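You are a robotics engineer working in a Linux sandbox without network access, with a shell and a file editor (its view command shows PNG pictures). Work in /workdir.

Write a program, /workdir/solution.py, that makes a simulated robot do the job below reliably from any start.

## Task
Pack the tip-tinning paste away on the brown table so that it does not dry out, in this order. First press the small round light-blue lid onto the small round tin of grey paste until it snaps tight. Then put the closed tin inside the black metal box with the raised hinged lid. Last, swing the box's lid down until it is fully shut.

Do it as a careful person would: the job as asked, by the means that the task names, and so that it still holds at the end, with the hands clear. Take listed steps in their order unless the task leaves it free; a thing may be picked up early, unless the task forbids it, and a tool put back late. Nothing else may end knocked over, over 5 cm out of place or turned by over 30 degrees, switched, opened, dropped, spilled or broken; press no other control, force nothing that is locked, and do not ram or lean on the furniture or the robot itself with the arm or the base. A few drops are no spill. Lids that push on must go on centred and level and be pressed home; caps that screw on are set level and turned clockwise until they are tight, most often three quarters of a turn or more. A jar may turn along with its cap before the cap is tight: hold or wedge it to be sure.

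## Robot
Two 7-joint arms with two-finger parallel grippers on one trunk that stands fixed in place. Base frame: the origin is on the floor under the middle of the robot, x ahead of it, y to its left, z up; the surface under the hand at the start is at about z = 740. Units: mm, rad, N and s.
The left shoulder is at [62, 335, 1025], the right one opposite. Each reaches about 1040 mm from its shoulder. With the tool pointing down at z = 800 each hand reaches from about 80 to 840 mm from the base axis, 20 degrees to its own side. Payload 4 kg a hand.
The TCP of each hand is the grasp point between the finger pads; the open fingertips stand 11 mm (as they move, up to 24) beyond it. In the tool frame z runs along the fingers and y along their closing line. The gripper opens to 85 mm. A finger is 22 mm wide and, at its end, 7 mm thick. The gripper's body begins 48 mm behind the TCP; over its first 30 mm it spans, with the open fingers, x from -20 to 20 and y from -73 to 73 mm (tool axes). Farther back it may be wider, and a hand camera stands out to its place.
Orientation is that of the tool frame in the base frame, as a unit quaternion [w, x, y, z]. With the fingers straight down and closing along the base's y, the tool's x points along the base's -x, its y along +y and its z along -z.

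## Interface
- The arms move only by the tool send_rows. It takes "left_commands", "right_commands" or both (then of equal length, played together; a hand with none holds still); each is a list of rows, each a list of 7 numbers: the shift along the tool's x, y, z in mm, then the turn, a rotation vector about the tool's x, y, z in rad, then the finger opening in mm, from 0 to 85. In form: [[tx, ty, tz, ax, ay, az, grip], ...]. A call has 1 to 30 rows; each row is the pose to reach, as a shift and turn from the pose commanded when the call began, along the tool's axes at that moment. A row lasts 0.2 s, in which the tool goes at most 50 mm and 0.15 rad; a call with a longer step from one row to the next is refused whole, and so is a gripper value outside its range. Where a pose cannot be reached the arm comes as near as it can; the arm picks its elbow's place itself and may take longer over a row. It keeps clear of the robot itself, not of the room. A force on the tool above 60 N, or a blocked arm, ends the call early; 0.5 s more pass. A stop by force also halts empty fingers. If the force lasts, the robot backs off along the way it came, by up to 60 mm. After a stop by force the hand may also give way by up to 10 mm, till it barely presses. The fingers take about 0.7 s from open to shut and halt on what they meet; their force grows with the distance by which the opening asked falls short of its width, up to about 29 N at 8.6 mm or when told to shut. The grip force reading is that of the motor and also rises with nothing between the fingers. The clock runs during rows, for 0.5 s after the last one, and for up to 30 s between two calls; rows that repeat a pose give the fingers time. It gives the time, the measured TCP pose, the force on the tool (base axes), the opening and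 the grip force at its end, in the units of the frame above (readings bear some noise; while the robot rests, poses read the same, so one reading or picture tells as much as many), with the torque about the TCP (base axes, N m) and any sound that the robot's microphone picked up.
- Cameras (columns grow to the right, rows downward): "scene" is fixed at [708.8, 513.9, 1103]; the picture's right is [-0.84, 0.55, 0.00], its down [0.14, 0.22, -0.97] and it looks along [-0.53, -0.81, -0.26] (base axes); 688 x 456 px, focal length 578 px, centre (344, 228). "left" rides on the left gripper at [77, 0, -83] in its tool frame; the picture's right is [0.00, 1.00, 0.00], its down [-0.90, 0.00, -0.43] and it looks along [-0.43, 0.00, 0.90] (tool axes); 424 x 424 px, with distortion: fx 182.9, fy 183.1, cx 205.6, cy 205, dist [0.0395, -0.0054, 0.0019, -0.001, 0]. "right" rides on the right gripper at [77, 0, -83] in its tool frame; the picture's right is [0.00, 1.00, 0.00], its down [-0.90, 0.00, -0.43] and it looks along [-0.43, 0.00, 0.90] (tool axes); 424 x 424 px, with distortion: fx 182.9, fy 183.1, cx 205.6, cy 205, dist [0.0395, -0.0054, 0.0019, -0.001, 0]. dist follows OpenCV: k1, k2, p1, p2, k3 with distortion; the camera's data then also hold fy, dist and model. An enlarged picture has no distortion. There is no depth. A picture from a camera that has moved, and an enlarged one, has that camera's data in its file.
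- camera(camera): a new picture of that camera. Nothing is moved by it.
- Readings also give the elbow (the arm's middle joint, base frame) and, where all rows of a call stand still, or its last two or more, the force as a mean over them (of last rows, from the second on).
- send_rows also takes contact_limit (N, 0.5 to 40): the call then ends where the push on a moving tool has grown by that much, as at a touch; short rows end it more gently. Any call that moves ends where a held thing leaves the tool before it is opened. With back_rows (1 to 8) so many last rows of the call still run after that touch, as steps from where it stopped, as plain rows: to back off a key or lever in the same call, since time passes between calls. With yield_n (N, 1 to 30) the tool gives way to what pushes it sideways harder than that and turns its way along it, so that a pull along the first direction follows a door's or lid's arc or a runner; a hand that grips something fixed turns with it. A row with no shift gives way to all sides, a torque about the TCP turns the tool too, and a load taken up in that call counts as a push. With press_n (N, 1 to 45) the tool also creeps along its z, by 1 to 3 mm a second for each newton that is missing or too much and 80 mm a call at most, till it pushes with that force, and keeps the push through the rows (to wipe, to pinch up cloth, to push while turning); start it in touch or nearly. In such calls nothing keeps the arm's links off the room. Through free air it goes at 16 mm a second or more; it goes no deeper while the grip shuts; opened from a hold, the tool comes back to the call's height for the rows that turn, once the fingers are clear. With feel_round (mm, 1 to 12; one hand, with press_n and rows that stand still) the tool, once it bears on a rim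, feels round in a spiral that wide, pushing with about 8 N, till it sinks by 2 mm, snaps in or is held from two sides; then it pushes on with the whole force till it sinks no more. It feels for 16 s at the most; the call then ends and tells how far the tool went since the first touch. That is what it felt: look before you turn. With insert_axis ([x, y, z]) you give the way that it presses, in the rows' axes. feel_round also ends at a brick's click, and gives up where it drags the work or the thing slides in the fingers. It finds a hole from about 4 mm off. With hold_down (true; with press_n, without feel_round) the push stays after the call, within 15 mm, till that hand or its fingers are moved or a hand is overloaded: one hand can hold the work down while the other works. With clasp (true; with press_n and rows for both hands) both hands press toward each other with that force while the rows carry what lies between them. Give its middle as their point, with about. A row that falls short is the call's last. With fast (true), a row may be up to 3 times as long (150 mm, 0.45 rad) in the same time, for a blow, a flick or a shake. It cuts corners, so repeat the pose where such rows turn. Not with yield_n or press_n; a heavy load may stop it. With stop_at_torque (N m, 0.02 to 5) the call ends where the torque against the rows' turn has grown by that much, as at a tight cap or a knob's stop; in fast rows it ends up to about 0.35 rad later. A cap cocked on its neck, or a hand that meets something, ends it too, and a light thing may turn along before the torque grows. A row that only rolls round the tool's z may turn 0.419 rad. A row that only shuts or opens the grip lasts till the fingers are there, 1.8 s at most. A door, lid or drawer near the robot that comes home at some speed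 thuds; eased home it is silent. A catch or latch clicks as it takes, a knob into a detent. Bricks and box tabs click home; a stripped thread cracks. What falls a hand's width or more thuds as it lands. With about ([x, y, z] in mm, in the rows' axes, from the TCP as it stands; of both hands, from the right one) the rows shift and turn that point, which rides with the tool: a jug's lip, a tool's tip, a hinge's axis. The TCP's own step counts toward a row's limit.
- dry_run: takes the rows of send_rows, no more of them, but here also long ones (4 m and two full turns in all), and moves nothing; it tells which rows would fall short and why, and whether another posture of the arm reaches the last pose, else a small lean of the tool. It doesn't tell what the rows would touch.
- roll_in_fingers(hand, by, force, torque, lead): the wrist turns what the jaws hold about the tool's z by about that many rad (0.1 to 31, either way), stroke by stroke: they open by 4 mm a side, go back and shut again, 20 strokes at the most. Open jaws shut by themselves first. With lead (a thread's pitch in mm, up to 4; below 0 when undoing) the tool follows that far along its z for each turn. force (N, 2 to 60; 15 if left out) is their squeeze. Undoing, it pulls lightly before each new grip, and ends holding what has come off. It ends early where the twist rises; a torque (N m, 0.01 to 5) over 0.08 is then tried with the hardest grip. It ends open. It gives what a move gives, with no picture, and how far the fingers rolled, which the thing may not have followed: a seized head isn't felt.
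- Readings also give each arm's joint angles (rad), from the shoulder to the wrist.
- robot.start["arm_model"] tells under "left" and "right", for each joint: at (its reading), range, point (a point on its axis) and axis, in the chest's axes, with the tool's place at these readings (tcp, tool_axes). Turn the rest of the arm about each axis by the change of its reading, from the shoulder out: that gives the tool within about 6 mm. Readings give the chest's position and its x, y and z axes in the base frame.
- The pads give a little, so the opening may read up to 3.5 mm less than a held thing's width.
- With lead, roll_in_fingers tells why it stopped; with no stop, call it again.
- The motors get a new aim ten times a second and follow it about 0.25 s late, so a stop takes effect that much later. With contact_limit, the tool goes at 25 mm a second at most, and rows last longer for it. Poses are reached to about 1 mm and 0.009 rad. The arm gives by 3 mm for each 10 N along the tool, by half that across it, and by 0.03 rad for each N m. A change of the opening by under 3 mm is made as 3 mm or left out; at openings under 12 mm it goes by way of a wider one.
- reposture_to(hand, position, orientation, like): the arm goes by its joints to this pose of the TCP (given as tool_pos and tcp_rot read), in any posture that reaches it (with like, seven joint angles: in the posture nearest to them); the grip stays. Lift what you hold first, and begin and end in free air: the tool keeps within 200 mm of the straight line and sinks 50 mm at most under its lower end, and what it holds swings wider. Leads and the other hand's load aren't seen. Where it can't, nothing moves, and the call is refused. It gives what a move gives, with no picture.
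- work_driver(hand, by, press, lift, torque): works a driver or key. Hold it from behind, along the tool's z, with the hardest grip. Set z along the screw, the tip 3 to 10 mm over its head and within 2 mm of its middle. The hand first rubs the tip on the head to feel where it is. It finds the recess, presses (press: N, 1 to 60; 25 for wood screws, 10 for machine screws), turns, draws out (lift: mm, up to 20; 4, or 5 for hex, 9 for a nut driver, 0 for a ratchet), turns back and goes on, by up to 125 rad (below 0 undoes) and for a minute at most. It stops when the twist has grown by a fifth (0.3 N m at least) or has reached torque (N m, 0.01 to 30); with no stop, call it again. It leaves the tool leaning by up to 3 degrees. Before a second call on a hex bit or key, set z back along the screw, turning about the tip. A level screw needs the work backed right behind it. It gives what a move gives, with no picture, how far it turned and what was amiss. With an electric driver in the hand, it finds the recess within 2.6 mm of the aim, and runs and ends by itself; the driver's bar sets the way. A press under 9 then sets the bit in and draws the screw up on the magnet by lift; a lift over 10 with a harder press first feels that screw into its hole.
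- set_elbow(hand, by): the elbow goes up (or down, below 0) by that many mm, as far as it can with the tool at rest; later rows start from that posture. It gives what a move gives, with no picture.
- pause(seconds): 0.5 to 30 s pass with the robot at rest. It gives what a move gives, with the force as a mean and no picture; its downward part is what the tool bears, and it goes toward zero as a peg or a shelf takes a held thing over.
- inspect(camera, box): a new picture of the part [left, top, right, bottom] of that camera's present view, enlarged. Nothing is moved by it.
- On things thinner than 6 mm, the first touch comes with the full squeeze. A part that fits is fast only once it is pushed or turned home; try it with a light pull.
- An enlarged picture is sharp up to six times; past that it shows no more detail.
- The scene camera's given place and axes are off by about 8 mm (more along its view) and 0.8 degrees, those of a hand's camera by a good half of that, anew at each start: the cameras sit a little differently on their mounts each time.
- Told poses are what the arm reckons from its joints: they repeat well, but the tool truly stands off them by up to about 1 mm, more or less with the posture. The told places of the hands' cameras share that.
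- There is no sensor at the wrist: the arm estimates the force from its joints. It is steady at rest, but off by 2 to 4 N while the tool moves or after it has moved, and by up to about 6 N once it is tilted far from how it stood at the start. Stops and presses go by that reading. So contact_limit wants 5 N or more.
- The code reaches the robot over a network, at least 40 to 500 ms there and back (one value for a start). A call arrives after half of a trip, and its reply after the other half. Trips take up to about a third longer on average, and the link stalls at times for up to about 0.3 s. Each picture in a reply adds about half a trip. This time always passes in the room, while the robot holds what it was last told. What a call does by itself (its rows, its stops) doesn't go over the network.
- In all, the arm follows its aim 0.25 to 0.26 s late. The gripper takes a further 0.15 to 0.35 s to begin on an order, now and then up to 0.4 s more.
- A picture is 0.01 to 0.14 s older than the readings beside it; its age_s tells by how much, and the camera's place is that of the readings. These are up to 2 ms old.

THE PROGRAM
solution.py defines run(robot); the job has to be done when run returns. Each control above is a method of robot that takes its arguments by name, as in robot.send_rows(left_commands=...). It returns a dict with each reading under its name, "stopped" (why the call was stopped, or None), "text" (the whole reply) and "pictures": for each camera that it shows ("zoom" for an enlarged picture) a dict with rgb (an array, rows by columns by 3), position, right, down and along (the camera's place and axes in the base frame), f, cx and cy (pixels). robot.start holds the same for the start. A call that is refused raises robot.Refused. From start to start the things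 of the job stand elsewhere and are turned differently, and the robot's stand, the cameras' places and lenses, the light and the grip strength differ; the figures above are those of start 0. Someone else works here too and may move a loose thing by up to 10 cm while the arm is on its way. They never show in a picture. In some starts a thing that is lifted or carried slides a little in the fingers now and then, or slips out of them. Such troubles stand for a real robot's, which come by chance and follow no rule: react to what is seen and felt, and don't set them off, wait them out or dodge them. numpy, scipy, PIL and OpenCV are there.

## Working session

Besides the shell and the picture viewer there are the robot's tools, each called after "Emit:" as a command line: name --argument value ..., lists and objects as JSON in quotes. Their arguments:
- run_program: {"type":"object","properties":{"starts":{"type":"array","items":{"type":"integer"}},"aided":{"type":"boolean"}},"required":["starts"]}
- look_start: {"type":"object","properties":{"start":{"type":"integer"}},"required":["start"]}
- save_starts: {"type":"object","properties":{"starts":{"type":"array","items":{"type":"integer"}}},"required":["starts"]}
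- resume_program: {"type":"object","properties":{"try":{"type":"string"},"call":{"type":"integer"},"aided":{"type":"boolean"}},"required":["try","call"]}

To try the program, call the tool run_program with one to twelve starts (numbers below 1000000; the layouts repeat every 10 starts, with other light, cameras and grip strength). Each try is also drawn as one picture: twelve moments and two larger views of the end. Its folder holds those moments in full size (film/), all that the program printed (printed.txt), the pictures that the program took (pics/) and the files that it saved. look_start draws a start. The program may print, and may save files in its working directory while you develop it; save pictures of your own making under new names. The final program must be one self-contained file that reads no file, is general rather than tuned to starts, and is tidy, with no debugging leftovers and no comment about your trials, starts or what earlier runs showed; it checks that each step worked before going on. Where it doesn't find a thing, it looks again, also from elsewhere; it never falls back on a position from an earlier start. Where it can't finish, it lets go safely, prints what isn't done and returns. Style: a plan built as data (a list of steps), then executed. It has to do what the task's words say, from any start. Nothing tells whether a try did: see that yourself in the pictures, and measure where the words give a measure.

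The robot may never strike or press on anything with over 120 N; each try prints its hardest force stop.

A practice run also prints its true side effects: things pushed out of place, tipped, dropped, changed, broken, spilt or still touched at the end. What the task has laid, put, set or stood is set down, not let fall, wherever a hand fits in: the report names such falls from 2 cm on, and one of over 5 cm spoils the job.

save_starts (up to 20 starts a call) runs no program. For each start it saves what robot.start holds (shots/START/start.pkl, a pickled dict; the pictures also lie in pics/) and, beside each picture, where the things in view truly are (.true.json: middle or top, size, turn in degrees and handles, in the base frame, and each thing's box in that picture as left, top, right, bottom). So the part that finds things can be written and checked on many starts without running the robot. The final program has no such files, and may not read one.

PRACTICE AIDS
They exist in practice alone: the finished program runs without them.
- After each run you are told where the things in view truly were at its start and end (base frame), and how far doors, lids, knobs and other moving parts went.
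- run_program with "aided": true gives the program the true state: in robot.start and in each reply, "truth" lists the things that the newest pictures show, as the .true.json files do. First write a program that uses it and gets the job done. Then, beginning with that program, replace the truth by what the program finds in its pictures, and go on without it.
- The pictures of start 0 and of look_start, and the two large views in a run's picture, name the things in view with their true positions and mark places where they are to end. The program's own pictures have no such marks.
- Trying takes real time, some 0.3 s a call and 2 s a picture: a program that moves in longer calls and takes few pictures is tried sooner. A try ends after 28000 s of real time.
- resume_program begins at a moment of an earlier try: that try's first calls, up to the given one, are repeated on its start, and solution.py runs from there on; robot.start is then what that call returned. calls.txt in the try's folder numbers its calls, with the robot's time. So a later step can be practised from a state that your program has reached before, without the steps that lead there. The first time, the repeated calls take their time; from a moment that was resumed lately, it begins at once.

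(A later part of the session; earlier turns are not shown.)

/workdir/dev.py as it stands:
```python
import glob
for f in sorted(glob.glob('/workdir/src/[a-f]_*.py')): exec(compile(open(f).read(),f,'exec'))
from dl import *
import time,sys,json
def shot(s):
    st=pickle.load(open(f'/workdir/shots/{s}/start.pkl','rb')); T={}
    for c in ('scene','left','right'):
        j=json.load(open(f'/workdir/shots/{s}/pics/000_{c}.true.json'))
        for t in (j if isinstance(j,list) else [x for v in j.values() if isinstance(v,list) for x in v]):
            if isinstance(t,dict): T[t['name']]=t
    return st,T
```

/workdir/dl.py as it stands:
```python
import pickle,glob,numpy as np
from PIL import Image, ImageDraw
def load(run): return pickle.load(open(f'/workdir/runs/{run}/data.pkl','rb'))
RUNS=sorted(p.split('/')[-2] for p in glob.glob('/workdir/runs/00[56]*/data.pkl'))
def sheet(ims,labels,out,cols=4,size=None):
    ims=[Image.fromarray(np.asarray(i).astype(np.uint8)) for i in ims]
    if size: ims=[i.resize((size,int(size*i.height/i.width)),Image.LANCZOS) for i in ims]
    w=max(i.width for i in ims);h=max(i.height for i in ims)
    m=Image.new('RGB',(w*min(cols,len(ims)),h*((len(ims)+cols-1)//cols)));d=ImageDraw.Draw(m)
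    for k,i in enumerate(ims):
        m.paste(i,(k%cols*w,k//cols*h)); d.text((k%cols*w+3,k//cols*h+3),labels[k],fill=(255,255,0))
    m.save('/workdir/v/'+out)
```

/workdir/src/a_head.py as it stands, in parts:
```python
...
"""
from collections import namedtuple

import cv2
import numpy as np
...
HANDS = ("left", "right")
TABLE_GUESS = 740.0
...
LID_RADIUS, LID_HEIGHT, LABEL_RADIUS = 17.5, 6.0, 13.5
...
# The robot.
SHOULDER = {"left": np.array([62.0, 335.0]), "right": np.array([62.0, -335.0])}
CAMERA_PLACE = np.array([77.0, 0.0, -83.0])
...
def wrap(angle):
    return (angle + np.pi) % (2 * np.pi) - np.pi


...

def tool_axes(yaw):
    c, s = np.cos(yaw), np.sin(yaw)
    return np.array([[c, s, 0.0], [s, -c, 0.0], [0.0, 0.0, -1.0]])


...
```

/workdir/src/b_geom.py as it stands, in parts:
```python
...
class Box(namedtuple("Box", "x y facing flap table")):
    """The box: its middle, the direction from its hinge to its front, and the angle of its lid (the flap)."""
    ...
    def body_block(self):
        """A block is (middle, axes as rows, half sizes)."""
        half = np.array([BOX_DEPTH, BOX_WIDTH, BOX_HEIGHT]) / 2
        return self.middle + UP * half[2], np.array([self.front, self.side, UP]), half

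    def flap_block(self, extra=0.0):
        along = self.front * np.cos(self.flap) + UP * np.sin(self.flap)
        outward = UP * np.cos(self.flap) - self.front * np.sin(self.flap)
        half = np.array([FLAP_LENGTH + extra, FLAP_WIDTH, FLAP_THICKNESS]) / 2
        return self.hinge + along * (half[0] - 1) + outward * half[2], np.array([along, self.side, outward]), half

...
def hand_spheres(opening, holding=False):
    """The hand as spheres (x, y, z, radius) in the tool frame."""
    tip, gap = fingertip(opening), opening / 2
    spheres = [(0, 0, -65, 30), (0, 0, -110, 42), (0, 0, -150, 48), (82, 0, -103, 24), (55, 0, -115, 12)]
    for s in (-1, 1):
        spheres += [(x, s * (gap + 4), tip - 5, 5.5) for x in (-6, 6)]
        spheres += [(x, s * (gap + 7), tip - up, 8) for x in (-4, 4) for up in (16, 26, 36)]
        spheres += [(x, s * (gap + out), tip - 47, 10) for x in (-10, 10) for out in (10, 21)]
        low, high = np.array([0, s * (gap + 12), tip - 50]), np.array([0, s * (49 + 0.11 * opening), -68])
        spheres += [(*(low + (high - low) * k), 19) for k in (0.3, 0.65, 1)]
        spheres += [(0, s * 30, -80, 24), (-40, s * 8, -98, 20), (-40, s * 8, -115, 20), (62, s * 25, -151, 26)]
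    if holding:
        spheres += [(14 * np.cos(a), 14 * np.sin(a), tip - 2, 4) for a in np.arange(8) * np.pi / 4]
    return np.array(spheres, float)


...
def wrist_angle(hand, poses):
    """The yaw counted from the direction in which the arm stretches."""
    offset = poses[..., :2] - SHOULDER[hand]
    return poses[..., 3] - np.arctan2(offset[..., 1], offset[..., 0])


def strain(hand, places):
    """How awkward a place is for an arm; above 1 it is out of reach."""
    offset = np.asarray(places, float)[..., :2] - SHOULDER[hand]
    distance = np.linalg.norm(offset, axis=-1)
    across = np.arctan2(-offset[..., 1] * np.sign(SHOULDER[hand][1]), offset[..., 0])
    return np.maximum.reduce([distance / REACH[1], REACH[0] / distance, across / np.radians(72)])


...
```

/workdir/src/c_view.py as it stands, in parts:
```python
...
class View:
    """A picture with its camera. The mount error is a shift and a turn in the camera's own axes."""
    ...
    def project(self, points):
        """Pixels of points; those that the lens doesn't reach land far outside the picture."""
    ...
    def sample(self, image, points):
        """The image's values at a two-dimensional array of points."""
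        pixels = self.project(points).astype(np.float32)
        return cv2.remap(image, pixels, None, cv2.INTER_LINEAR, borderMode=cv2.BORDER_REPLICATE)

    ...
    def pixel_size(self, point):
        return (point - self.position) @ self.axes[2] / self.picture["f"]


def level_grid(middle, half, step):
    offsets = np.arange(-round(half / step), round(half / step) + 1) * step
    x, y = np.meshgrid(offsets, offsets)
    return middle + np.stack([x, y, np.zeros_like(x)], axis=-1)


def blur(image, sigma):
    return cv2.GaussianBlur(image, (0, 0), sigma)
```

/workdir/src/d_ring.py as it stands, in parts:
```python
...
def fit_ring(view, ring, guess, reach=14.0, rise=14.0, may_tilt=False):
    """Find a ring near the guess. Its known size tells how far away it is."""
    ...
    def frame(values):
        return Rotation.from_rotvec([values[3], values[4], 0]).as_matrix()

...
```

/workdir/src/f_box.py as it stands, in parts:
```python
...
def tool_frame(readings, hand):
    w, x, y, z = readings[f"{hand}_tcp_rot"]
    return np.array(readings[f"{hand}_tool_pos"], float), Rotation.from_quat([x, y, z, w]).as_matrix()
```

View /workdir/v/box.png

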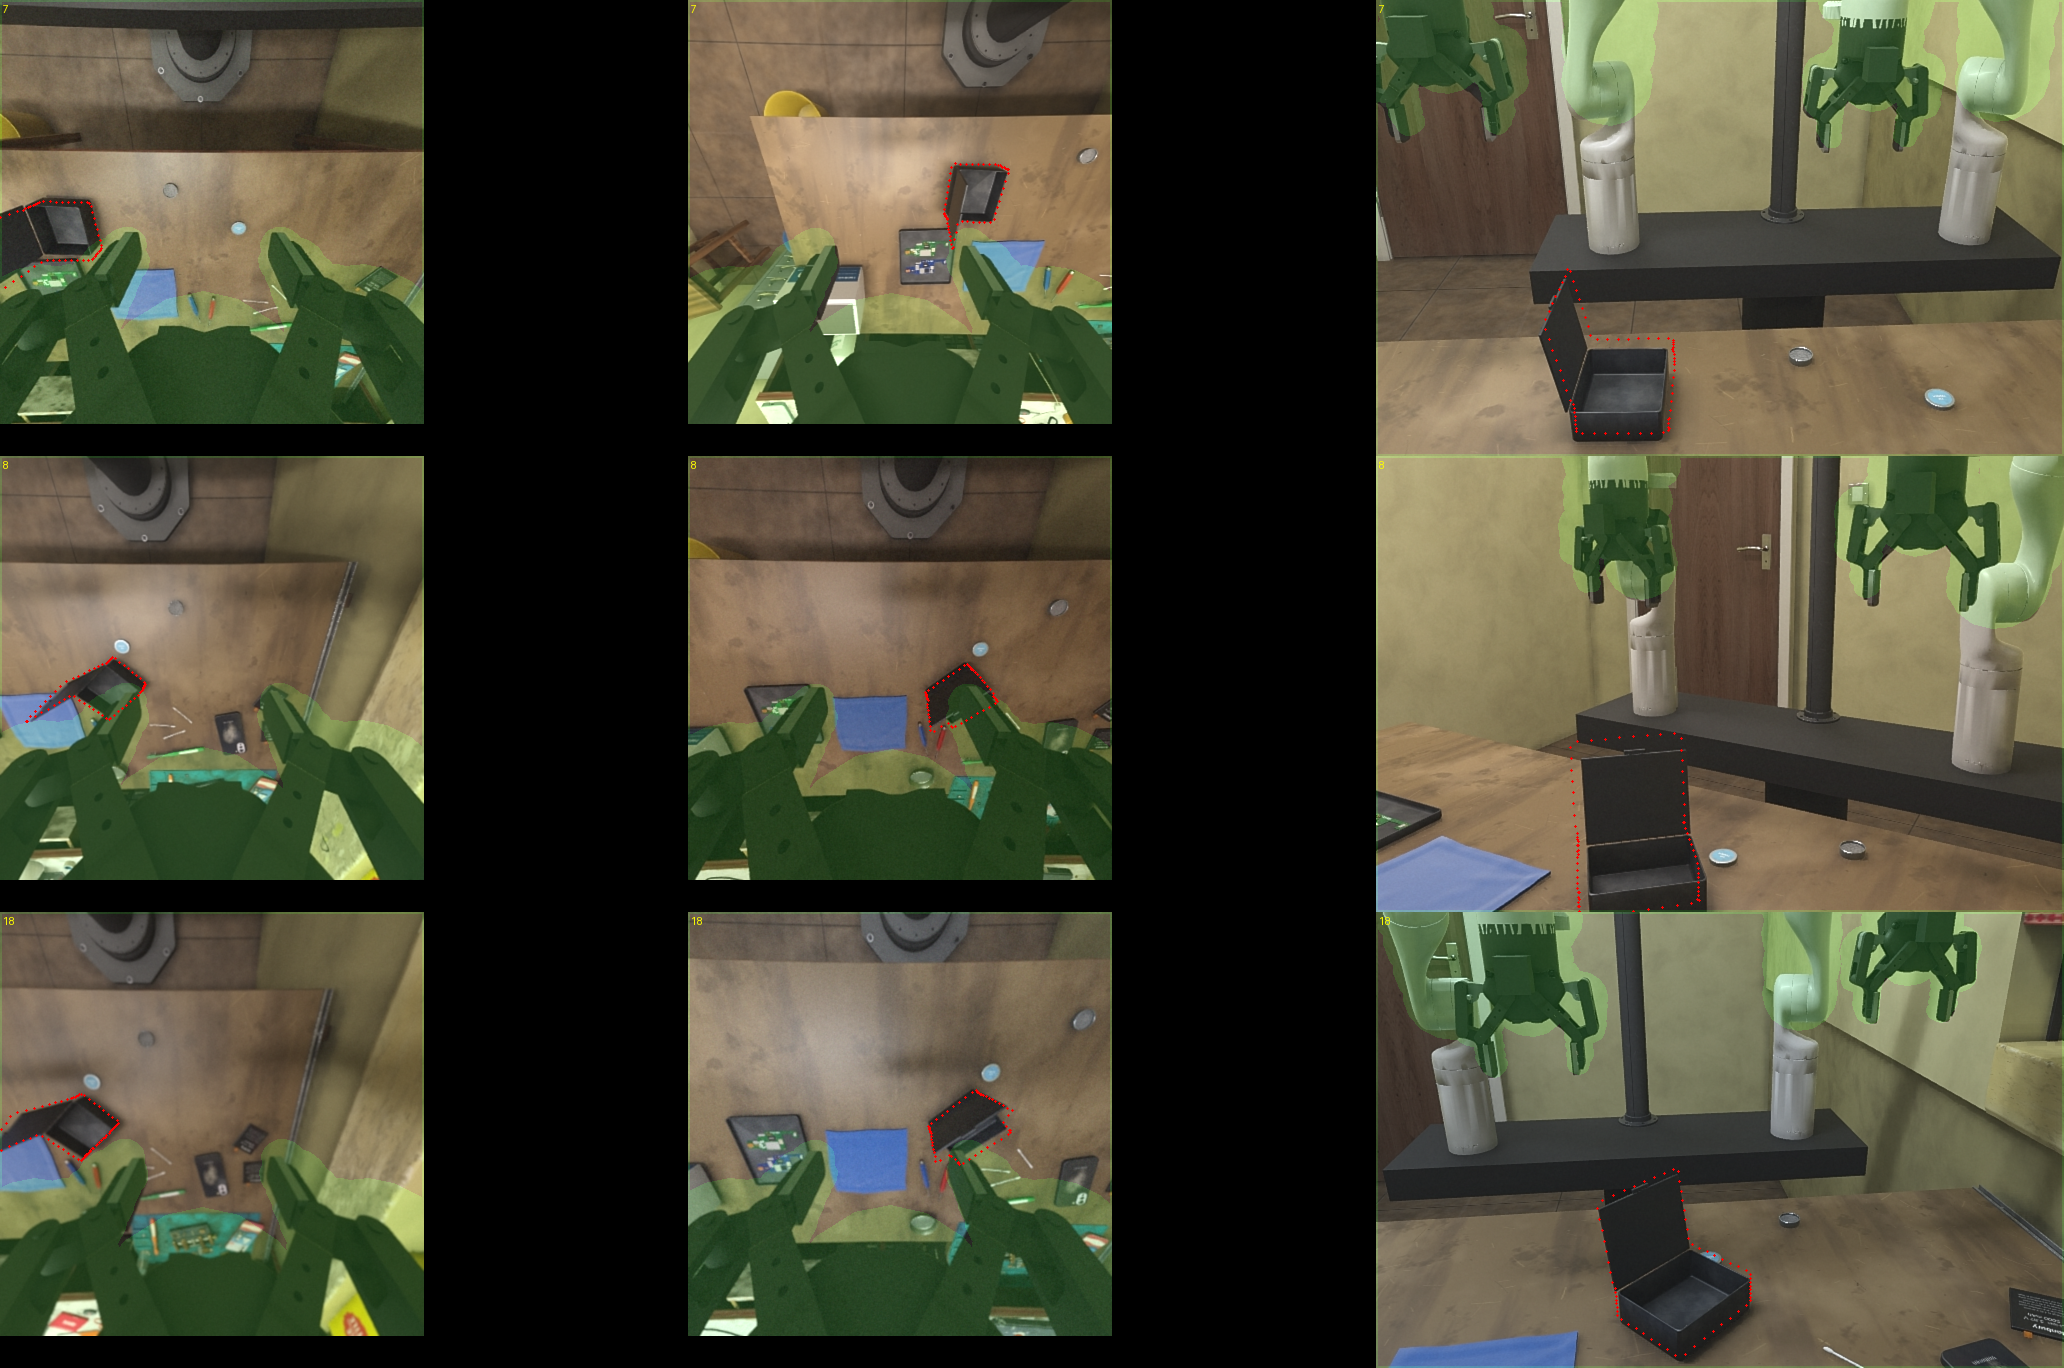

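```bash
cd /workdir; grep -A3 -E "heard=snap" runs/006_start{4,14}/printed.txt | grep -v "name" | sed -E 's/ q7=.*heard/ heard/' | cut -c1-170; grep -h "^park" runs/006*/printed.txt | sed -E 's/ F=.* q7/ q7/' | cut -c1-110 | awk 'NR%2==0' | head -30
cat > tilt.py <<'E'
from dev import *
M=pickle.load(open('/tmp/mounts.pkl','rb'))
rows=[];fake=[]
for r in RUNS:
    for k,d in enumerate(load(r)):
        if d['tag'] in('held_lid','pair_lid','nest_lid'):
            t=d['truth']['tip tinner lid']; c=np.array(t['centre'],float)+[0,0,3]
            m=M[(r,d['hand'])].copy(); v=View(d['pic'],m)
            a=fit_ring(v,LABEL_EDGE,c,5,5); b=fit_ring(v,LABEL_EDGE,c,5,5,True)
            p,A=tool_frame(d['now'],d['hand'])
            rows.append([a.seen,b.seen,*((b.top-a.top)@A),*np.degrees(b.normal@A)[:2],t['tilt'],*((a.top-p)@A)])
        if d['tag'] in('high_lid',):
            t=d['truth']['tip tinner lid']; c=np.array(t['centre'],float)+[0,0,3]; v=View(d['pic'],M[(r,d['hand'])])
            g=c+np.array([36,0,0]); fake.append([fit_ring(v,ring,g,4).seen for ring in (LABEL_EDGE,GLARE_EDGE,TIN_RIM)])
rows=np.array(rows); np.set_printoptions(suppress=True,linewidth=150)
print(np.percentile(rows,[0,5,25,50,75,95,100],axis=0).round(2)); print(np.percentile(fake,[50,90,100],axis=0).round(2))
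E
python3 tilt.py
```

```text
runs/006_start4/printed.txt:press25  l t=42.8 p=[528.5, -1.5, 772.9] yaw=-145 F=[-4.7, 5.5, 25.9] w=34.3 g=27.4 heard=snap stop= 
runs/006_start4/printed.txt-open     l t=44.9 p=[528.5, -1.4, 773.0] yaw=-145 F=[1.2, -0.1, -0.6] w=49.9 g=0.0 heard=None stop= 
runs/006_start4/printed.txt-         l t=46.9 p=[527.9, -1.0, 914.6] yaw=-145 F=[1.8, 0.4, -1.7] w=49.9 g=0.0 heard=None stop= 
--
runs/006_start14/printed.txt:press20  l t=60.7 p=[528.0, -0.9, 772.1] yaw=85 F=[-5.6, 3.9, 20.0] w=33.9 g=44.4 heard=snap stop= 
runs/006_start14/printed.txt-open     l t=63.3 p=[528.5, -1.4, 772.1] yaw=85 F=[-1.4, 1.2, 0.7] w=49.6 g=0.1 heard=None stop= 
runs/006_start14/printed.txt-         l t=65.6 p=[527.2, -0.8, 918.5] yaw=85 F=[-0.1, 0.9, -0.4] w=49.6 g=0.1 heard=None stop= 
park     l t=66.6 p=[310.4, 259.9, 1100.3] yaw=-117 q7=1.808 el=[7.1, 337.8, 1441.9] heard=None stop= 
park     l t=2.8 p=[308.9, 259.9, 1100.1] yaw=-117 q7=1.847 el=[3.0, 328.1, 1442.0] heard=None stop= 
park     r t=2.9 p=[309.8, -380.6, 1099.8] yaw=-110 q7=-1.899 el=[-5.0, -379.0, 1438.0] heard=None stop= 
park     r t=3.7 p=[309.9, -380.1, 1100.5] yaw=90 q7=1.868 el=[10.0, -294.9, 1441.0] heard=None stop= 
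park     r t=7.4 p=[309.3, -380.2, 1100.3] yaw=-110 q7=-1.93 el=[-5.0, -389.1, 1435.8] heard=None stop= 
park     r t=2.6 p=[309.4, -380.7, 1099.9] yaw=-110 q7=-1.984 el=[-4.1, -403.9, 1434.0] heard=None stop= 
park     l t=3.5 p=[309.9, 259.8, 1099.6] yaw=-117 q7=1.726 el=[15.1, 362.0, 1441.9] heard=None stop= 
park     r t=2.9 p=[309.3, -380.3, 1100.0] yaw=-111 q7=-1.836 el=[-4.9, -358.2, 1439.9] heard=None stop= 
park     r t=3.1 p=[309.7, -380.2, 1100.7] yaw=-110 q7=-1.894 el=[-4.0, -376.0, 1438.1] heard=None stop= 
park     r t=3.7 p=[309.4, -380.4, 1100.6] yaw=90 q7=1.777 el=[2.0, -323.0, 1441.0] heard=None stop= 
park     l t=3.0 p=[309.7, 260.3, 1100.1] yaw=-117 q7=1.696 el=[18.0, 372.1, 1441.1] heard=None stop= 
[[ 0.89  0.89 -0.26 -0.02 -0.19 -0.32 -0.57  0.   -2.09 -0.89 10.86]
 [ 0.92  0.92 -0.19 -0.01 -0.1  -0.21 -0.29  0.   -1.21 -0.67 11.33]
 [ 1.    1.   -0.12 -0.    0.03  0.01 -0.1   0.   -0.47 -0.31 12.  ]
 [ 1.    1.   -0.08  0.    0.1   0.2   0.01  0.   -0.19 -0.1  19.32]
 [ 1.    1.   -0.02  0.    0.17  0.31  0.14  0.    0.12  0.14 19.84]
 [ 1.    1.    0.06  0.01  0.29  0.59  0.27  1.    0.58  1.   20.26]
 [ 1.    1.    0.15  0.02  0.35  0.79  0.45  1.    1.36  1.3  20.72]]
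[[0.   0.   0.  ]
 [0.   0.06 0.  ]
 [0.14 0.14 0.04]]
```

```bash
cd /workdir; cat > src/f_box.py <<'E'


# ---------------------------------------------------------------- the box in pictures

# A fitted box, how well the pictures bear it out, and how far its place may be off.
BoxFit = namedtuple("BoxFit", "box merit doubt")


class BoxView:
    """A view prepared for the box: how unlike black metal each pixel is, or NaN where the robot is in the way."""

    def __init__(self, view, robot_spheres, doubt):
        self.view, self.doubt = view, doubt
        red, _, blue = np.moveaxis(blur(view.colours, 0.7), -1, 0)
        bright = np.clip((np.maximum(red, blue) - np.log(36)) / np.log(4), 0, 1)
        self.image = np.float32(0.6 * bright + 0.4 * np.clip(np.abs(red - blue) / 0.3, 0, 1))
        hidden = np.pad(np.zeros(np.subtract(red.shape, 4), np.uint8), 2, constant_values=1)
        for *middle, radius in robot_spheres:
            ray = middle - view.position
            if ray @ view.axes[2] > max(radius, 0.3 * np.linalg.norm(ray)):
                rim = middle + circle(16)[:, :2] @ np.linalg.svd(ray[None])[2][1:] * (1.1 * radius + 6)
                cv2.fillConvexPoly(hidden, np.int32(view.project(rim)), 1)
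        self.image[hidden > 0] = np.nan

    def read(self, points):
        return self.view.sample(self.image, points)


def edge_pattern(count):
    """Points along the edges of a cube and of a square, each with the axis along which its edge runs."""
    shares = (2 * np.arange(count) + 1) / count - 1
    cube = [(np.roll([share, a, b], k), k) for k in range(3) for a in (-1, 1) for b in (-1, 1) for share in shares]
    square = [((*np.roll([share, a], k), 0), k) for k in range(2) for a in (-1, 1) for share in shares]
    return [tuple(map(np.array, zip(*shape))) for shape in (cube, square)]


FEW_EDGE_POINTS, MANY_EDGE_POINTS = edge_pattern(2), edge_pattern(8)


def box_edges(box, pattern):
    """Points along the edges of the box and its flap, and the edges' directions."""
    parts = [(middle + (points * half) @ axes, axes[runs])
             for (middle, axes, half), (points, runs) in zip((box.body_block(), box.flap_block()), pattern)]
    return [np.concatenate(column) for column in zip(*parts)]


def outline(box, eyes, pattern, gap):
    """Edge points, the outward direction at each as seen from the eyes, and which of them are on the outline."""
    points, directions = box_edges(box, pattern)
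    eyes = eyes[..., None, :]
    across = np.cross(points - eyes, directions)
    across /= np.linalg.norm(across, axis=-1, keepdims=True) + 1e-6

    def covered(targets):
        hit = False
        for middle, axes, half in (box.body_block(), box.flap_block()):
            origin, rays = (eyes - middle) @ axes.T, (targets - eyes) @ axes.T + 1e-6
            meet, spread = -origin / rays, half / np.abs(rays)
            hit = hit | ((meet - spread).max(axis=-1) < (meet + spread).min(axis=-1))
        return hit

    outward = covered(points - gap * across).astype(int) - covered(points + gap * across)
    return points, across * outward[..., None], outward != 0


def search_box(views, places, facings, flaps, table):
    """For each facing and flap angle the box at its best place, best first."""
    found = []
    for shape in (Box(0.0, 0.0, facing, flap, table) for facing in facings for flap in flaps):
        score = np.zeros(len(places))
        for seen in views:
            points, outward, on_outline = outline(shape, seen.view.position - places, FEW_EDGE_POINTS, 13.0)
            points = points + places[:, None]
            contrast = seen.read(points + 13 * outward) - seen.read(points - 13 * outward)
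            usable = on_outline & np.isfinite(contrast)
            score += np.where(usable, contrast - 0.15, 0).sum(axis=1) / np.maximum(on_outline.sum(axis=1), 1)
        x, y, _ = places[score.argmax()]
        found.append((-score.max(), shape._replace(x=x, y=y)))
    return [box for _, box in sorted(found)]


def match_outline(seen, box, points, window):
    """For the box's edge points in a view: the edges found near them, and what the picture says of each."""
    _, outward, on_outline = outline(box, seen.view.position, MANY_EDGE_POINTS, 2.0)
    tolerance = max(1.2, seen.view.pixel_size(box.middle))
    offsets = np.linspace(-window, window, 41)
    lines, side = points[:, None] + outward[:, None] * offsets[:, None], 1.5 * tolerance * outward[:, None]
    inside = seen.read(lines - side)
    contrast = (seen.read(lines + side) - inside) * (1 - 0.4 * (offsets / window) ** 2)
    visible = on_outline & np.isfinite(contrast).all(axis=1)
    contrast = np.nan_to_num(contrast)
    found = visible & (contrast.max(axis=1) > 0.1)
    return SimpleNamespace(targets=lines[np.arange(len(lines)), contrast.argmax(axis=1)][found], found=found,
                           outward=outward[found] / tolerance, visible=visible.sum(), length=max(on_outline.sum(), 1),
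                           not_dark=np.sum(visible & (inside.min(axis=1) > 0.5)))


def fit_box(views, guess):
    """Draw a guess onto the edges in the pictures; each camera may sit a little off its reckoned place."""
    state = prior = np.append(guess[:4], np.zeros(6 * len(views)))
    loose = np.concatenate([[60, 60, 0.5, 0.3], *(seen.doubt for seen in views)])

    def edge_points(values):
        points = box_edges(Box(*values[:4], guess.table), MANY_EDGE_POINTS)[0]
        return [points + slip[:3] @ seen.view.axes + np.cross(slip[3:] @ seen.view.axes, points - seen.view.position)
                for seen, slip in zip(views, values[4:].reshape(-1, 6))]

    def misses(values, matches):
        return [np.sum((points[match.found] - match.targets) * match.outward, axis=1)
                for points, match in zip(edge_points(values), matches)]

    def residuals(values, matches, softness):
        miss = np.concatenate(misses(values, matches)) / softness
        return np.append(0.5 * np.sign(miss) * np.sqrt(np.log1p(miss ** 2)), (values - prior) / loose)

    for window in (22, 14, 8, 5):
        box = Box(*state[:4], guess.table)
        matches = [match_outline(seen, box, points, window) for seen, points in zip(views, edge_points(state))]
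        solved = least_squares(residuals, state, args=(matches, max(1, window / 8)), x_scale=loose, max_nfev=10)
        state = solved.x
    merit = sum((0.8 * np.sum(np.abs(miss) < 1.5) - 0.3 * match.visible - match.not_dark) / match.length
                for miss, match in zip(misses(state, matches), matches))
    spread = np.linalg.inv(solved.jac.T @ solved.jac)
    return BoxFit(Box(*state[:4], guess.table), merit, np.sqrt(spread[0, 0] + spread[1, 1]))


def tool_frame(readings, hand):
    w, x, y, z = readings[f"{hand}_tcp_rot"]
    return np.array(readings[f"{hand}_tool_pos"], float), Rotation.from_quat([x, y, z, w]).as_matrix()


def robot_spheres(readings):
    """Both arms as spheres (x, y, z, radius) in the base frame."""
    spheres = []
    for hand in HANDS:
        position, axes = tool_frame(readings, hand)
        opening = readings[f"{hand}_gripper_width"]
        own = hand_spheres(opening, holding=opening < 2 * LID_RADIUS + 3)
        spheres += list(np.column_stack([position + own[:, :3] @ axes.T, own[:, 3]]))
        joints = [position - 200 * axes[:, 2], position - 300 * axes[:, 2], readings[f"{hand}_elbow"], SHOULDER[hand]]
        spheres += [(*point, 62) for a, b in zip(joints, joints[1:]) for point in np.linspace(a, b, 8)]
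    return spheres
E
python3 - <<'E'
s=open('/workdir/src/a_head.py').read()
s=s.replace("from collections import namedtuple\n","from collections import namedtuple\nfrom types import SimpleNamespace\n")
s=s.replace('np.array([62.0, 335.0])','np.array([62.0, 335.0, 1025.0])').replace('np.array([62.0, -335.0])','np.array([62.0, -335.0, 1025.0])')
s=s.replace('''def tool_axes(''','''def circle(count):
    angles = np.arange(count) * 2 * np.pi / count
    return np.column_stack([np.cos(angles), np.sin(angles), np.zeros(count)])


def tool_axes(''')
open('/workdir/src/a_head.py','w').write(s)
s=open('/workdir/src/b_geom.py').read()
s=s.replace("[..., :2] - SHOULDER[hand]\n","[..., :2] - SHOULDER[hand][:2]\n")
s=s.replace("[(14 * np.cos(a), 14 * np.sin(a), tip - 2, 4) for a in np.arange(8) * np.pi / 4]","[(x, y, tip - 2, 4) for x, y, _ in 14 * circle(8)]")
open('/workdir/src/b_geom.py','w').write(s)
E
cat > boxdev.py <<'E'
from dev import *
def true_box(T):
    c=np.array(T['stencil tin']['centre'],float); f=c-np.array(T['stencil tin lid']['pivot']); return Box(c[0],c[1],np.arctan2(f[1],f[0]),np.radians(T['stencil tin lid']['now']),740.)
def draw(bv,box):
    im=np.array(bv.view.picture['rgb']).copy(); hd=np.isnan(bv.image); im[hd,1]=np.minimum(im[hd,1],225)+30
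    p,o,on=outline(box,bv.view.position,MANY_EDGE_POINTS,2.0)
    for u in bv.view.project(p[on]): cv2.circle(im,tuple(map(int,np.round(u))),1,(255,0,0),-1)
    return im
def global_box(V):
    g=level_grid(np.array([480.,0,0]),560,18).reshape(-1,3); g=g[np.minimum(*(strain(h,g) for h in HANDS))<1.05]
    return search_box(V,g,np.arange(24)*np.pi/12,[np.radians(100)],740.)
def err(b,t): return f'{b.x-t.x:5.1f} {b.y-t.y:5.1f} {np.degrees(wrap(b.facing-t.facing)):6.1f} {np.degrees(b.flap-t.flap):5.1f}'
def wrong(f,t): return abs(wrap(f.box.facing-t.facing))>0.15 or np.hypot(f.box.x-t.x,f.box.y-t.y)>20
HD=np.array([4,4,5,.005,.005,.005]); SD=np.array([6,6,12,.012,.012,.012]); CD=np.array([1,1,1.5,.003,.003,.003])
if __name__=='__main__' and sys.argv[1]=='a':
    for s in range(20):
        st,T=shot(s); t=true_box(T); R=robot_spheres(st); t0=time.time()
        V=[BoxView(View(st['pictures'][c]),R,SD if c=='scene' else HD) for c in ('left','right','scene')]
        F=global_box(V); t1=time.time()
        G=sorted([fit_box(V,f) for f in F[:8]],key=lambda g:-g.merit); g=G[0]
        far=[f for f in G if wrong(f,t)]
        print(s,f'{g.merit:.2f} sd {g.doubt:.1f}',err(g.box,t),f'(other {far[0].merit:.2f} {err(far[0].box,t)})' if far else '',f'{t1-t0:.1f} {time.time()-t1:.1f}')
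if __name__=='__main__' and sys.argv[1]=='b':
    M=pickle.load(open('/tmp/mounts.pkl','rb')); rng=np.random.default_rng(0); A=[];L=[]
    for r in RUNS[4:]:
        D=load(r); line=r[4:]+': '
        for k,d in enumerate(D):
            if d['tag']=='scene' or (d['tag']=='box_full' and k>30):
                h=D[k-1] if d['tag']=='scene' else d
                if 'dist' not in h['pic']: continue
                R=robot_spheres(d['now']); t=true_box(d['truth'])
                V=[BoxView(View(h['pic'],M.get((r,h['hand']),np.zeros(6))),R,CD)]+([BoxView(View(d['pic']),R,SD)] if d['tag']=='scene' else [])
                a=rng.uniform(0,6.3); p=t._replace(x=t.x+80*np.cos(a),y=t.y+80*np.sin(a),facing=t.facing+rng.uniform(-.4,.4))
                F=search_box(V,level_grid(np.array([p.x,p.y,0]),126,14).reshape(-1,3),p.facing+np.radians(np.arange(-45,46,15)),[t.flap],740.)
                G=sorted([fit_box(V,f) for f in [p]+F[:3]],key=lambda g:-g.merit); g=G[0]; far=[f.merit for f in G if wrong(f,t)]
                own=fit_box(V,t)
                line+=f"{h['tag'][:4]} {own.merit:.2f}/{max(far+[-1]):.2f} e{np.hypot(g.box.x-t.x,g.box.y-t.y):.0f}({g.doubt:.0f}){'!' if wrong(g,t) else ''} | "
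                if wrong(g,t) or own.merit<0.12: A+=[draw(v,t) for v in V]; L+=[r+h['tag']]*len(V)
        print(line)
    if A: sheet(A[:12],L,'box.png',4,480)
E
(python3 boxdev.py a > /tmp/a.txt &  python3 boxdev.py b > /tmp/b.txt; wait); cat /tmp/a.txt /tmp/b.txt
```

```text
0 1.31 sd 4.6   1.9  -0.9   -0.4   0.1 (other -0.49   9.7   1.7   91.5 -22.0) 3.0 1.2
1 1.15 sd 4.7   0.8   0.4    0.8   1.2 (other 0.72  -0.1   1.5 -179.1  -3.5) 2.5 1.2
2 0.74 sd 4.6  -4.9   1.6    0.6  -0.9 (other -0.27  -4.3   3.6 -179.9  -1.6) 2.5 1.2
3 0.85 sd 4.6   0.2  -4.6    0.4  -0.1 (other -0.18  -0.4  -7.3 -179.9  -4.9) 2.5 1.3
4 1.21 sd 4.9  -0.9  -5.4   -0.5   0.4 (other 0.08  11.2  -5.7  -90.5 -10.8) 2.7 1.3
5 0.83 sd 4.8  -7.3  -2.4    0.6   0.5 (other 0.15  -7.1  -1.6 -179.4  14.0) 2.6 1.2
6 0.72 sd 4.8   3.3  -0.3    0.2  -0.0 (other -0.10   3.4   1.3  179.0   4.6) 2.6 1.3
7 0.43 sd 5.1   6.4  -0.2    0.6   0.5 (other -0.58  -2.0 -13.2   92.9 -14.1) 2.5 1.2
8 0.68 sd 5.0   0.7   0.2   -0.5   0.3 (other 0.13   0.5   4.3  -98.8 -11.5) 2.5 1.3
9 0.40 sd 4.8  -1.4  -1.9    0.4   0.2 (other -0.34  -1.2  -0.3  179.0  17.1) 2.6 1.2
10 0.97 sd 4.7   2.5   4.7    0.1  -0.4 (other 0.07   7.0   7.1 -174.2   1.9) 2.8 1.2
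11 0.64 sd 4.6  -4.9  -2.0   -0.1   0.1 (other -0.32  -5.7  -2.2  177.9 -25.3) 2.4 1.2
12 0.39 sd 4.8  -2.6   0.7    0.1  -0.1 (other -0.66  -3.1  -6.9   91.8  -2.9) 2.8 1.2
13 0.71 sd 4.8   1.3   1.4    0.4  -0.0 (other -0.05   0.5   2.0 -179.1  -1.6) 2.4 1.2
14 0.75 sd 6.3   5.4   1.9    0.4  -0.4 (other 0.08   5.7   1.4 -178.5   0.6) 2.9 1.2
15 1.17 sd 4.7  -0.8  -4.4   -0.9   1.3 (other 0.11   0.2  -3.7  178.4   2.9) 2.6 1.3
16 0.33 sd 5.0   3.1   3.0   -1.1   1.1 (other -0.07   3.1   3.6  179.5  11.7) 3.0 1.2
17 1.01 sd 4.9  -0.8  -5.0   -1.0  -0.3 (other -0.02  -8.4  -6.1   92.5 -10.1) 2.6 1.2
18 1.01 sd 4.7   8.0  -0.7    0.8  -0.5 (other -0.21   1.3   0.4   98.8  -2.4) 3.0 1.3
19 1.09 sd 4.6  -0.8  -1.8   -0.3   0.4 (other -0.62  15.5   4.7 -105.5   0.7) 2.5 1.2
start1: mid_ 0.28/0.24 e23(17)! | pair 0.38/-0.14 e4(4) | box_ 0.66/-0.75 e1(2) | mid_ 0.43/0.10 e4(3) | over 0.52/-0.90 e3(2) | box_ 0.26/0.19 e4(2) | box_ 0.44/-0.32 e1(2) | box_ 0.01/-0.62 e1(2) | 
start10: mid_ 0.36/-0.13 e4(3) | pair 0.34/-0.82 e6(4) | 
start11: mid_ 0.11/-0.48 e8(11) | pair 0.03/0.03 e26(16)! | box_ 0.55/-0.68 e3(2) | mid_ 0.34/-0.29 e5(3) | over 0.09/-0.46 e5(2) | box_ 0.29/0.05 e3(2) | box_ 0.32/-0.52 e2(2) | box_ -0.24/-0.25 e227(3)! | 
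start12: mid_ 0.19/0.19 e32(17)! | pair 0.18/0.18 e31(17)! | box_ 0.51/-0.19 e3(2) | mid_ 0.16/0.16 e32(17)! | over 0.21/-0.09 e3(2) | box_ 0.40/0.20 e2(2) | box_ 0.37/-0.39 e0(2) | box_ 0.04/-0.38 e1(2) | 
start13: mid_ -0.10/-0.55 e3(2) | pair -0.03/-0.34 e6(2) | box_ 0.22/-1.00 e5(2) | mid_ 0.15/-0.48 e5(2) | over 0.14/-0.33 e48(6)! | box_ -0.08/0.12 e95(3)! | box_ 0.27/-0.53 e3(2) | box_ -0.36/-0.72 e102(4)! | 
start14: mid_ 0.45/0.45 e32(22)! | pair 0.45/0.45 e32(22)! | box_ 0.84/-0.45 e4(2) | mid_ 0.46/0.46 e32(22)! | over 0.53/0.05 e4(2) | box_ 0.41/0.05 e3(2) | box_ 0.42/-0.41 e2(2) | box_ 0.10/-0.92 e3(2) | 
start4: mid_ 0.32/0.32 e27(18)! | pair 0.31/0.31 e27(18)! | box_ 0.75/-1.00 e2(2) | mid_ 0.35/0.35 e27(18)! | over 0.49/-1.00 e3(2) | box_ 0.42/0.02 e1(2) | box_ 0.44/-0.20 e1(2) | box_ -0.05/-0.03 e158(3)! | 
start5: mid_ 0.23/0.22 e20(17)! | pair 0.19/0.20 e21(17)! | box_ 0.61/-1.00 e3(2) | mid_ 0.19/0.19 e21(17)! | over 0.47/-1.00 e3(2) | box_ 0.38/0.15 e2(2) | box_ 0.39/-0.51 e1(2) | box_ 0.08/-0.85 e1(2) | 
start6: mid_ 0.06/-0.53 e13(17) | pair 0.06/-0.04 e5(4) | box_ 0.26/-0.99 e3(2) | mid_ 0.09/-0.48 e12(17) | over 0.15/-0.64 e3(2) | box_ 0.25/0.06 e3(2) | box_ 0.27/-0.17 e1(2) | box_ -0.05/-0.86 e2(2) | 
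start7: mid_ 0.28/-0.19 e10(16) | pair 0.31/-0.20 e10(16) | box_ 0.55/-1.00 e3(2) | mid_ 0.36/-0.18 e5(13) | over 0.31/-0.06 e10(2) | box_ 0.29/-0.71 e4(2) | box_ 0.29/-0.68 e2(2) | box_ -0.24/-1.00 e2(2) | 
start8: mid_ 0.35/-0.62 e5(2) | pair 0.17/0.12 e66(17)! | box_ 0.46/-0.51 e3(2) | mid_ 0.17/0.14 e69(17)! | over 0.35/0.18 e3(2) | box_ 0.33/0.06 e2(2) | box_ 0.28/-0.62 e2(2) | box_ -0.00/-0.34 e2(2) | 
start9: mid_ -0.08/-0.07 e39(18)! | pair 0.04/-0.28 e7(3) | box_ 0.30/-0.62 e3(2) | mid_ -0.05/-0.06 e38(18)! | over 0.09/-0.65 e3(2) | box_ 0.34/0.21 e3(2) | box_ 0.30/-0.59 e2(2) | box_ -0.16/0.12 e226(6)! | 
```

```bash
cd /workdir; cat > bv.py <<'E'
from boxdev import *
M=pickle.load(open('/tmp/mounts.pkl','rb')); A=[];L=[]
for r,ks in (('006_start13',(-1,-4,-7)),('006_start9',(-1,8)),('006_start11',(-1,-7)),('006_start7',(-1,)),('006_start6',(8,))):
    D=load(r)
    for k in ks:
        d=D[k]; sc=d['tag']=='scene'
        v=BoxView(View(d['pic'],np.zeros(6) if sc else M[(r,d['hand'])]),robot_spheres(d['now']),CD)
        A+=[cv2.resize(np.array(d['pic']['rgb']),(424,int(424*v.image.shape[0]/v.image.shape[1]))),cv2.resize(np.dstack([np.nan_to_num(v.image,nan=0.5)*255]*2+[np.nan_to_num(v.image,nan=1)*255]),(424,int(424*v.image.shape[0]/v.image.shape[1])))]; L+=[r+d['tag']]*2
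sheet(A,L,'box.png',6,320)
E
python3 bv.py x
```

```text
(no output)
```

View /workdir/v/box.png

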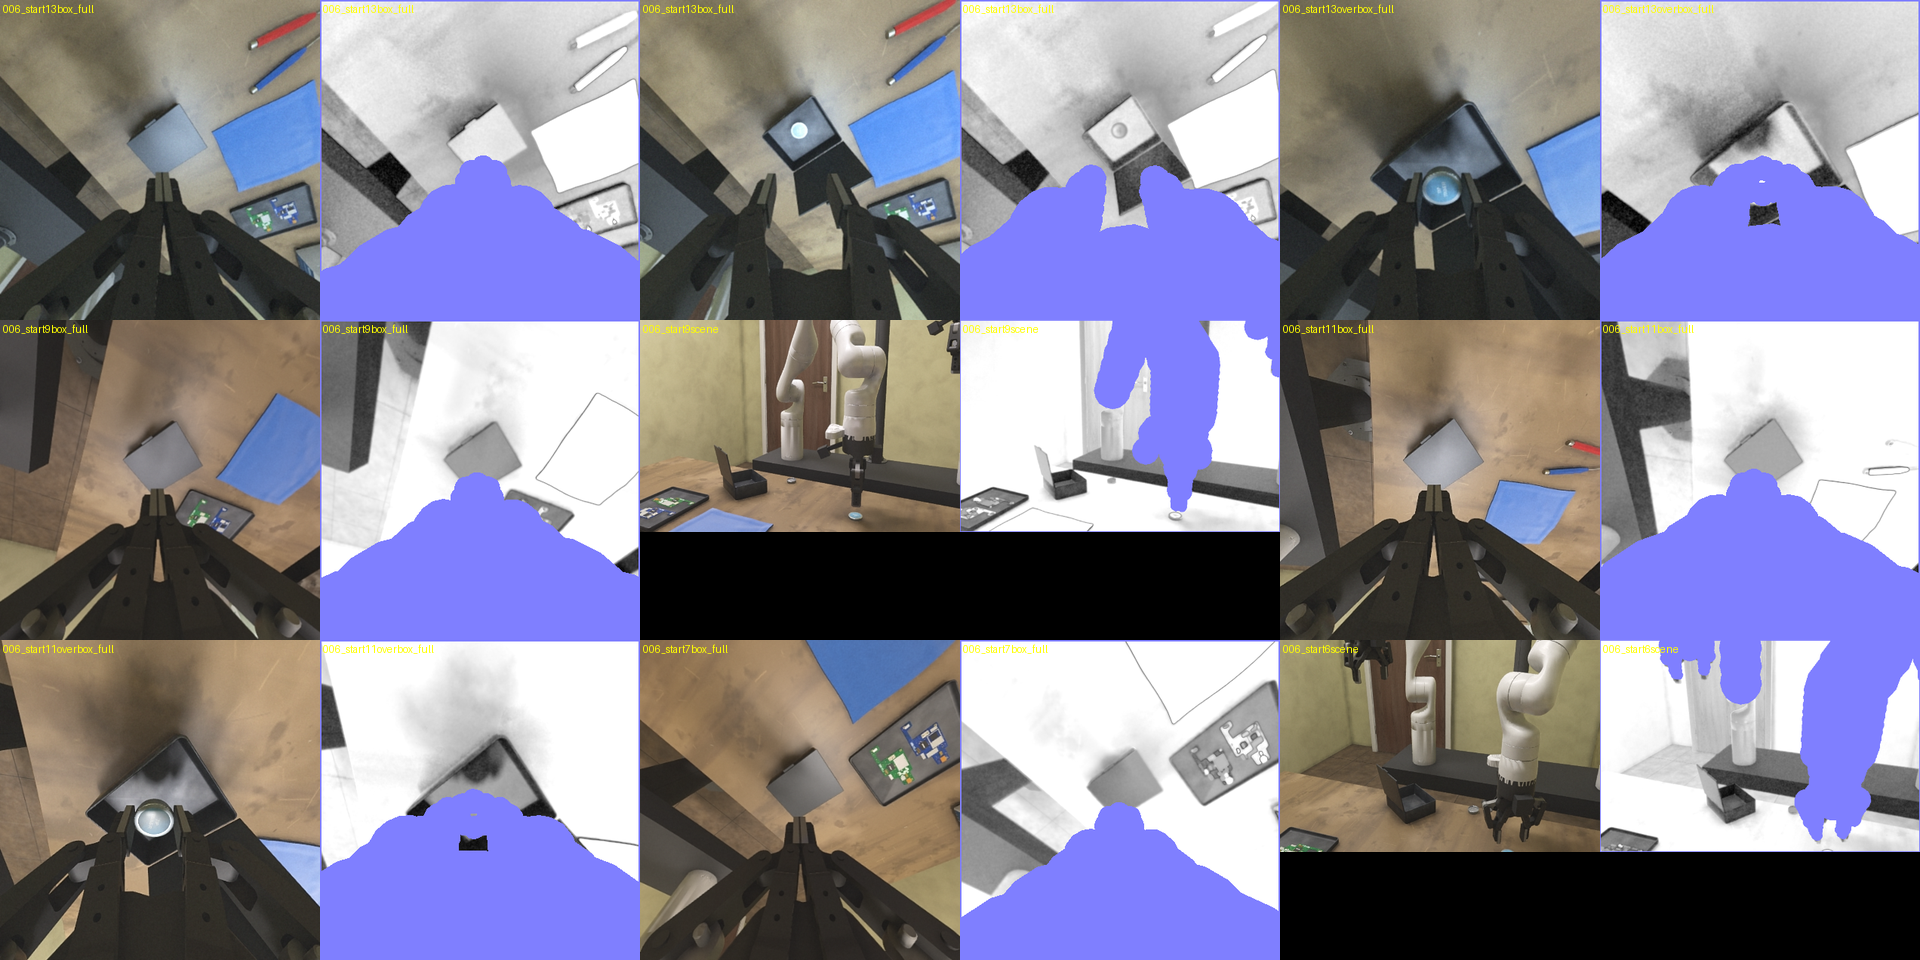

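```bash
cd /workdir; python3 - <<'E'
s=open('src/f_box.py').read()
a=s.index("        red, _, blue = np.moveaxis"); b=s.index("    def read(self")
new='''        red, _, blue = np.moveaxis(blur(view.colours, 0.7), -1, 0)
        hidden = np.pad(np.zeros(np.subtract(red.shape, 4), np.uint8), 2, constant_values=1)
        for *middle, radius in robot_spheres:
            ray = middle - view.position
            if ray @ view.axes[2] > max(radius, 0.3 * np.linalg.norm(ray)):
                rim = middle + circle(16)[:, :2] @ np.linalg.svd(ray[None])[2][1:] * (1.1 * radius + 6)
                cv2.fillConvexPoly(hidden, np.int32(view.project(rim)), 1)
        warmth = np.where(hidden, np.nan, red - blue)
        of_table = view.sample(warmth, level_grid(np.array([480.0, 0.0, TABLE_GUESS]), 300, 10))
        warmth -= np.nanpercentile(np.append(of_table, 0.4), 60)
        coloured = np.clip(np.maximum(1.25 + warmth / 0.3, (-0.75 - warmth) / 0.2), 0, 1)
        bright = np.clip((np.maximum(red, blue) - np.log(36)) / np.log(4), 0, 1)
        self.image = np.float32(coloured + bright) / 2

'''
s=s[:a]+new+s[b:]
s=s.replace("holding=opening < 2 * LID_RADIUS + 3","holding=abs(opening - 2 * LID_RADIUS) < 4").replace("inside.min(axis=1) > 0.5","inside.min(axis=1) > 0.65")
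open('src/f_box.py','w').write(s)
E
(python3 boxdev.py a > /tmp/a.txt &  python3 boxdev.py b > /tmp/b.txt; wait); cat /tmp/a.txt /tmp/b.txt
```

```text
0 1.27 sd 4.7   2.6  -1.6   -0.6   0.3 (other -0.32  11.6   4.3  -84.4  -3.5) 2.6 1.2
1 1.19 sd 4.7   0.9  -0.1    1.2   0.7 (other 0.71   0.2   0.2 -178.5  -4.5) 2.4 1.2
2 0.90 sd 4.7  -4.6   1.0    0.5  -0.6 (other -0.24  -4.6   3.5 -179.5  -1.1) 2.3 1.2
3 0.84 sd 4.7   1.1  -5.0    0.3  -0.4 (other -0.16   0.4  -2.3 -178.2  -6.7) 2.3 1.2
4 1.35 sd 4.9  -0.3  -5.9   -0.5   0.2 (other 0.16  10.6  -6.7  -90.6 -12.3) 2.3 1.2
5 0.91 sd 4.8  -7.3  -2.6    0.5   0.7 (other 0.13  -6.9  -1.7 -178.7  11.6) 2.3 1.1
6 0.92 sd 4.8   3.5  -1.2    0.4  -0.4 (other 0.01   3.4   1.2  178.9 -12.9) 2.6 1.2
7 0.59 sd 5.1   7.6  -0.6    0.7   0.4 (other -0.44  -1.3 -12.1   92.8   3.6) 2.3 1.1
8 0.78 sd 5.0   1.5   0.7    0.2   1.0 (other 0.18   4.3  12.4  -90.1  -8.5) 2.3 1.1
9 0.54 sd 4.8  -0.4  -2.7    0.3  -0.0 (other -0.27  -1.5  -0.8  178.6   1.8) 2.3 1.2
10 0.81 sd 4.7   2.5   4.7    0.2  -0.5 (other 0.02   7.3   6.9 -173.8  -3.5) 2.4 1.2
11 0.82 sd 4.6  -4.2  -2.5   -0.1  -0.1 (other 0.09  -5.3  -2.8  178.4   1.0) 2.3 1.1
12 0.69 sd 4.8  -3.3  -0.3    0.5  -0.5 (other -0.34  -8.8  -7.9  178.2   3.7) 2.3 1.2
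13 0.84 sd 4.8   3.3   0.3    0.9   0.3 (other -0.09   3.4   1.3 -178.5  -1.7) 2.3 1.1
14 0.69 sd 6.4   5.7   1.6    1.0  -0.5 (other -0.12   6.2   1.6 -178.0  -0.5) 2.3 1.1
15 0.92 sd 4.8  -1.4  -6.3   -1.0   0.4 (other 0.14   0.2  -1.8  178.2   9.9) 2.3 1.2
16 0.09 sd 5.0   3.0   3.0   -0.9   0.4 (other -0.17   3.3   3.7  179.5  11.4) 2.3 1.2
17 1.05 sd 4.9  -0.5  -5.9   -1.3  -0.4 (other 0.00  -1.0 -14.2  178.6  -7.9) 2.4 1.2
18 0.96 sd 4.8   8.3  -0.5    1.0   0.0 (other -0.10   2.3   0.3   96.7  -3.7) 2.3 1.1
19 1.07 sd 4.6  -0.3  -2.9   -0.3  -0.2 (other 0.48  -1.0  -2.9  179.5 -23.1) 2.3 1.1
start1: mid_ 0.27/-0.07 e31(22)! | pair 0.38/-0.13 e15(11) | box_ 0.74/-0.71 e3(2) | mid_ 0.46/0.06 e4(3) | over 0.52/-1.00 e3(2) | box_ 0.33/0.05 e3(2) | box_ 0.44/-0.36 e2(2) | box_ 0.41/-0.40 e2(2) | 
start10: mid_ 0.36/-0.15 e3(3) | pair 0.33/-0.91 e14(12) | 
start11: mid_ 0.08/-0.38 e9(11) | pair 0.04/0.05 e27(16)! | box_ 0.61/-0.52 e3(2) | mid_ 0.29/-0.25 e5(3) | over 0.13/-0.41 e5(2) | box_ 0.38/0.01 e3(2) | box_ 0.34/-0.50 e2(2) | box_ 0.36/-0.76 e1(2) | 
start12: mid_ 0.23/0.23 e31(17)! | pair 0.24/0.24 e30(17)! | box_ 0.62/-0.03 e4(2) | mid_ 0.22/0.22 e33(17)! | over 0.30/-0.09 e4(2) | box_ 0.33/0.06 e4(2) | box_ 0.36/-0.30 e1(2) | box_ 0.37/-0.97 e3(2) | 
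start13: mid_ 0.21/-0.63 e13(2) | pair 0.17/-0.89 e5(2) | box_ 0.57/-0.66 e4(2) | mid_ 0.28/-0.92 e2(2) | over 0.21/-1.00 e6(2) | box_ 0.33/-0.90 e4(2) | box_ 0.24/-0.63 e4(2) | box_ 0.42/-0.91 e4(2) | 
start14: mid_ 0.46/0.48 e36(23)! | pair 0.45/0.45 e40(23)! | box_ 0.76/-1.00 e4(2) | mid_ 0.46/0.48 e39(23)! | over 0.42/-0.02 e4(2) | box_ 0.39/0.03 e4(2) | box_ 0.36/-0.46 e2(2) | box_ 0.37/-0.73 e3(2) | 
start4: mid_ 0.49/0.49 e28(18)! | pair 0.49/0.49 e28(18)! | box_ 0.89/-0.84 e3(2) | mid_ 0.49/0.49 e29(18)! | over 0.49/-1.00 e4(2) | box_ 0.41/-0.15 e3(2) | box_ 0.36/-0.17 e2(2) | box_ 0.38/0.15 e1(2) | 
start5: mid_ 0.27/0.27 e23(17)! | pair 0.29/0.33 e23(17)! | box_ 0.60/-1.00 e3(2) | mid_ 0.30/0.32 e23(17)! | over 0.39/-1.00 e4(2) | box_ 0.38/0.07 e3(2) | box_ 0.41/-0.45 e1(2) | box_ 0.36/-0.71 e1(2) | 
start6: mid_ 0.22/-0.43 e13(17) | pair 0.14/-0.01 e6(4) | box_ 0.35/-1.00 e3(2) | mid_ 0.22/-0.34 e13(18) | over 0.26/-0.80 e4(2) | box_ 0.27/0.01 e4(2) | box_ 0.33/-0.66 e2(2) | box_ 0.43/-0.89 e2(2) | 
start7: mid_ 0.34/-0.14 e10(16) | pair 0.33/-0.14 e10(16) | box_ 0.72/-1.00 e4(2) | mid_ 0.36/-0.17 e4(13) | over 0.42/-0.07 e4(2) | box_ 0.36/-0.32 e4(2) | box_ 0.40/-0.65 e2(2) | box_ 0.28/-0.50 e2(2) | 
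start8: mid_ 0.37/-0.49 e4(2) | pair 0.16/0.14 e67(17)! | box_ 0.49/-0.52 e3(2) | mid_ 0.18/0.15 e68(17)! | over 0.44/0.23 e3(2) | box_ 0.38/0.07 e2(2) | box_ 0.43/-0.56 e2(2) | box_ 0.35/-0.34 e1(2) | 
start9: mid_ -0.04/-0.04 e38(18)! | pair 0.07/-0.20 e6(3) | box_ 0.25/-0.80 e3(2) | mid_ 0.03/0.02 e39(18)! | over 0.07/-0.24 e4(2) | box_ 0.36/0.20 e3(2) | box_ 0.24/-0.73 e3(2) | box_ 0.40/0.12 e2(2) | 
```

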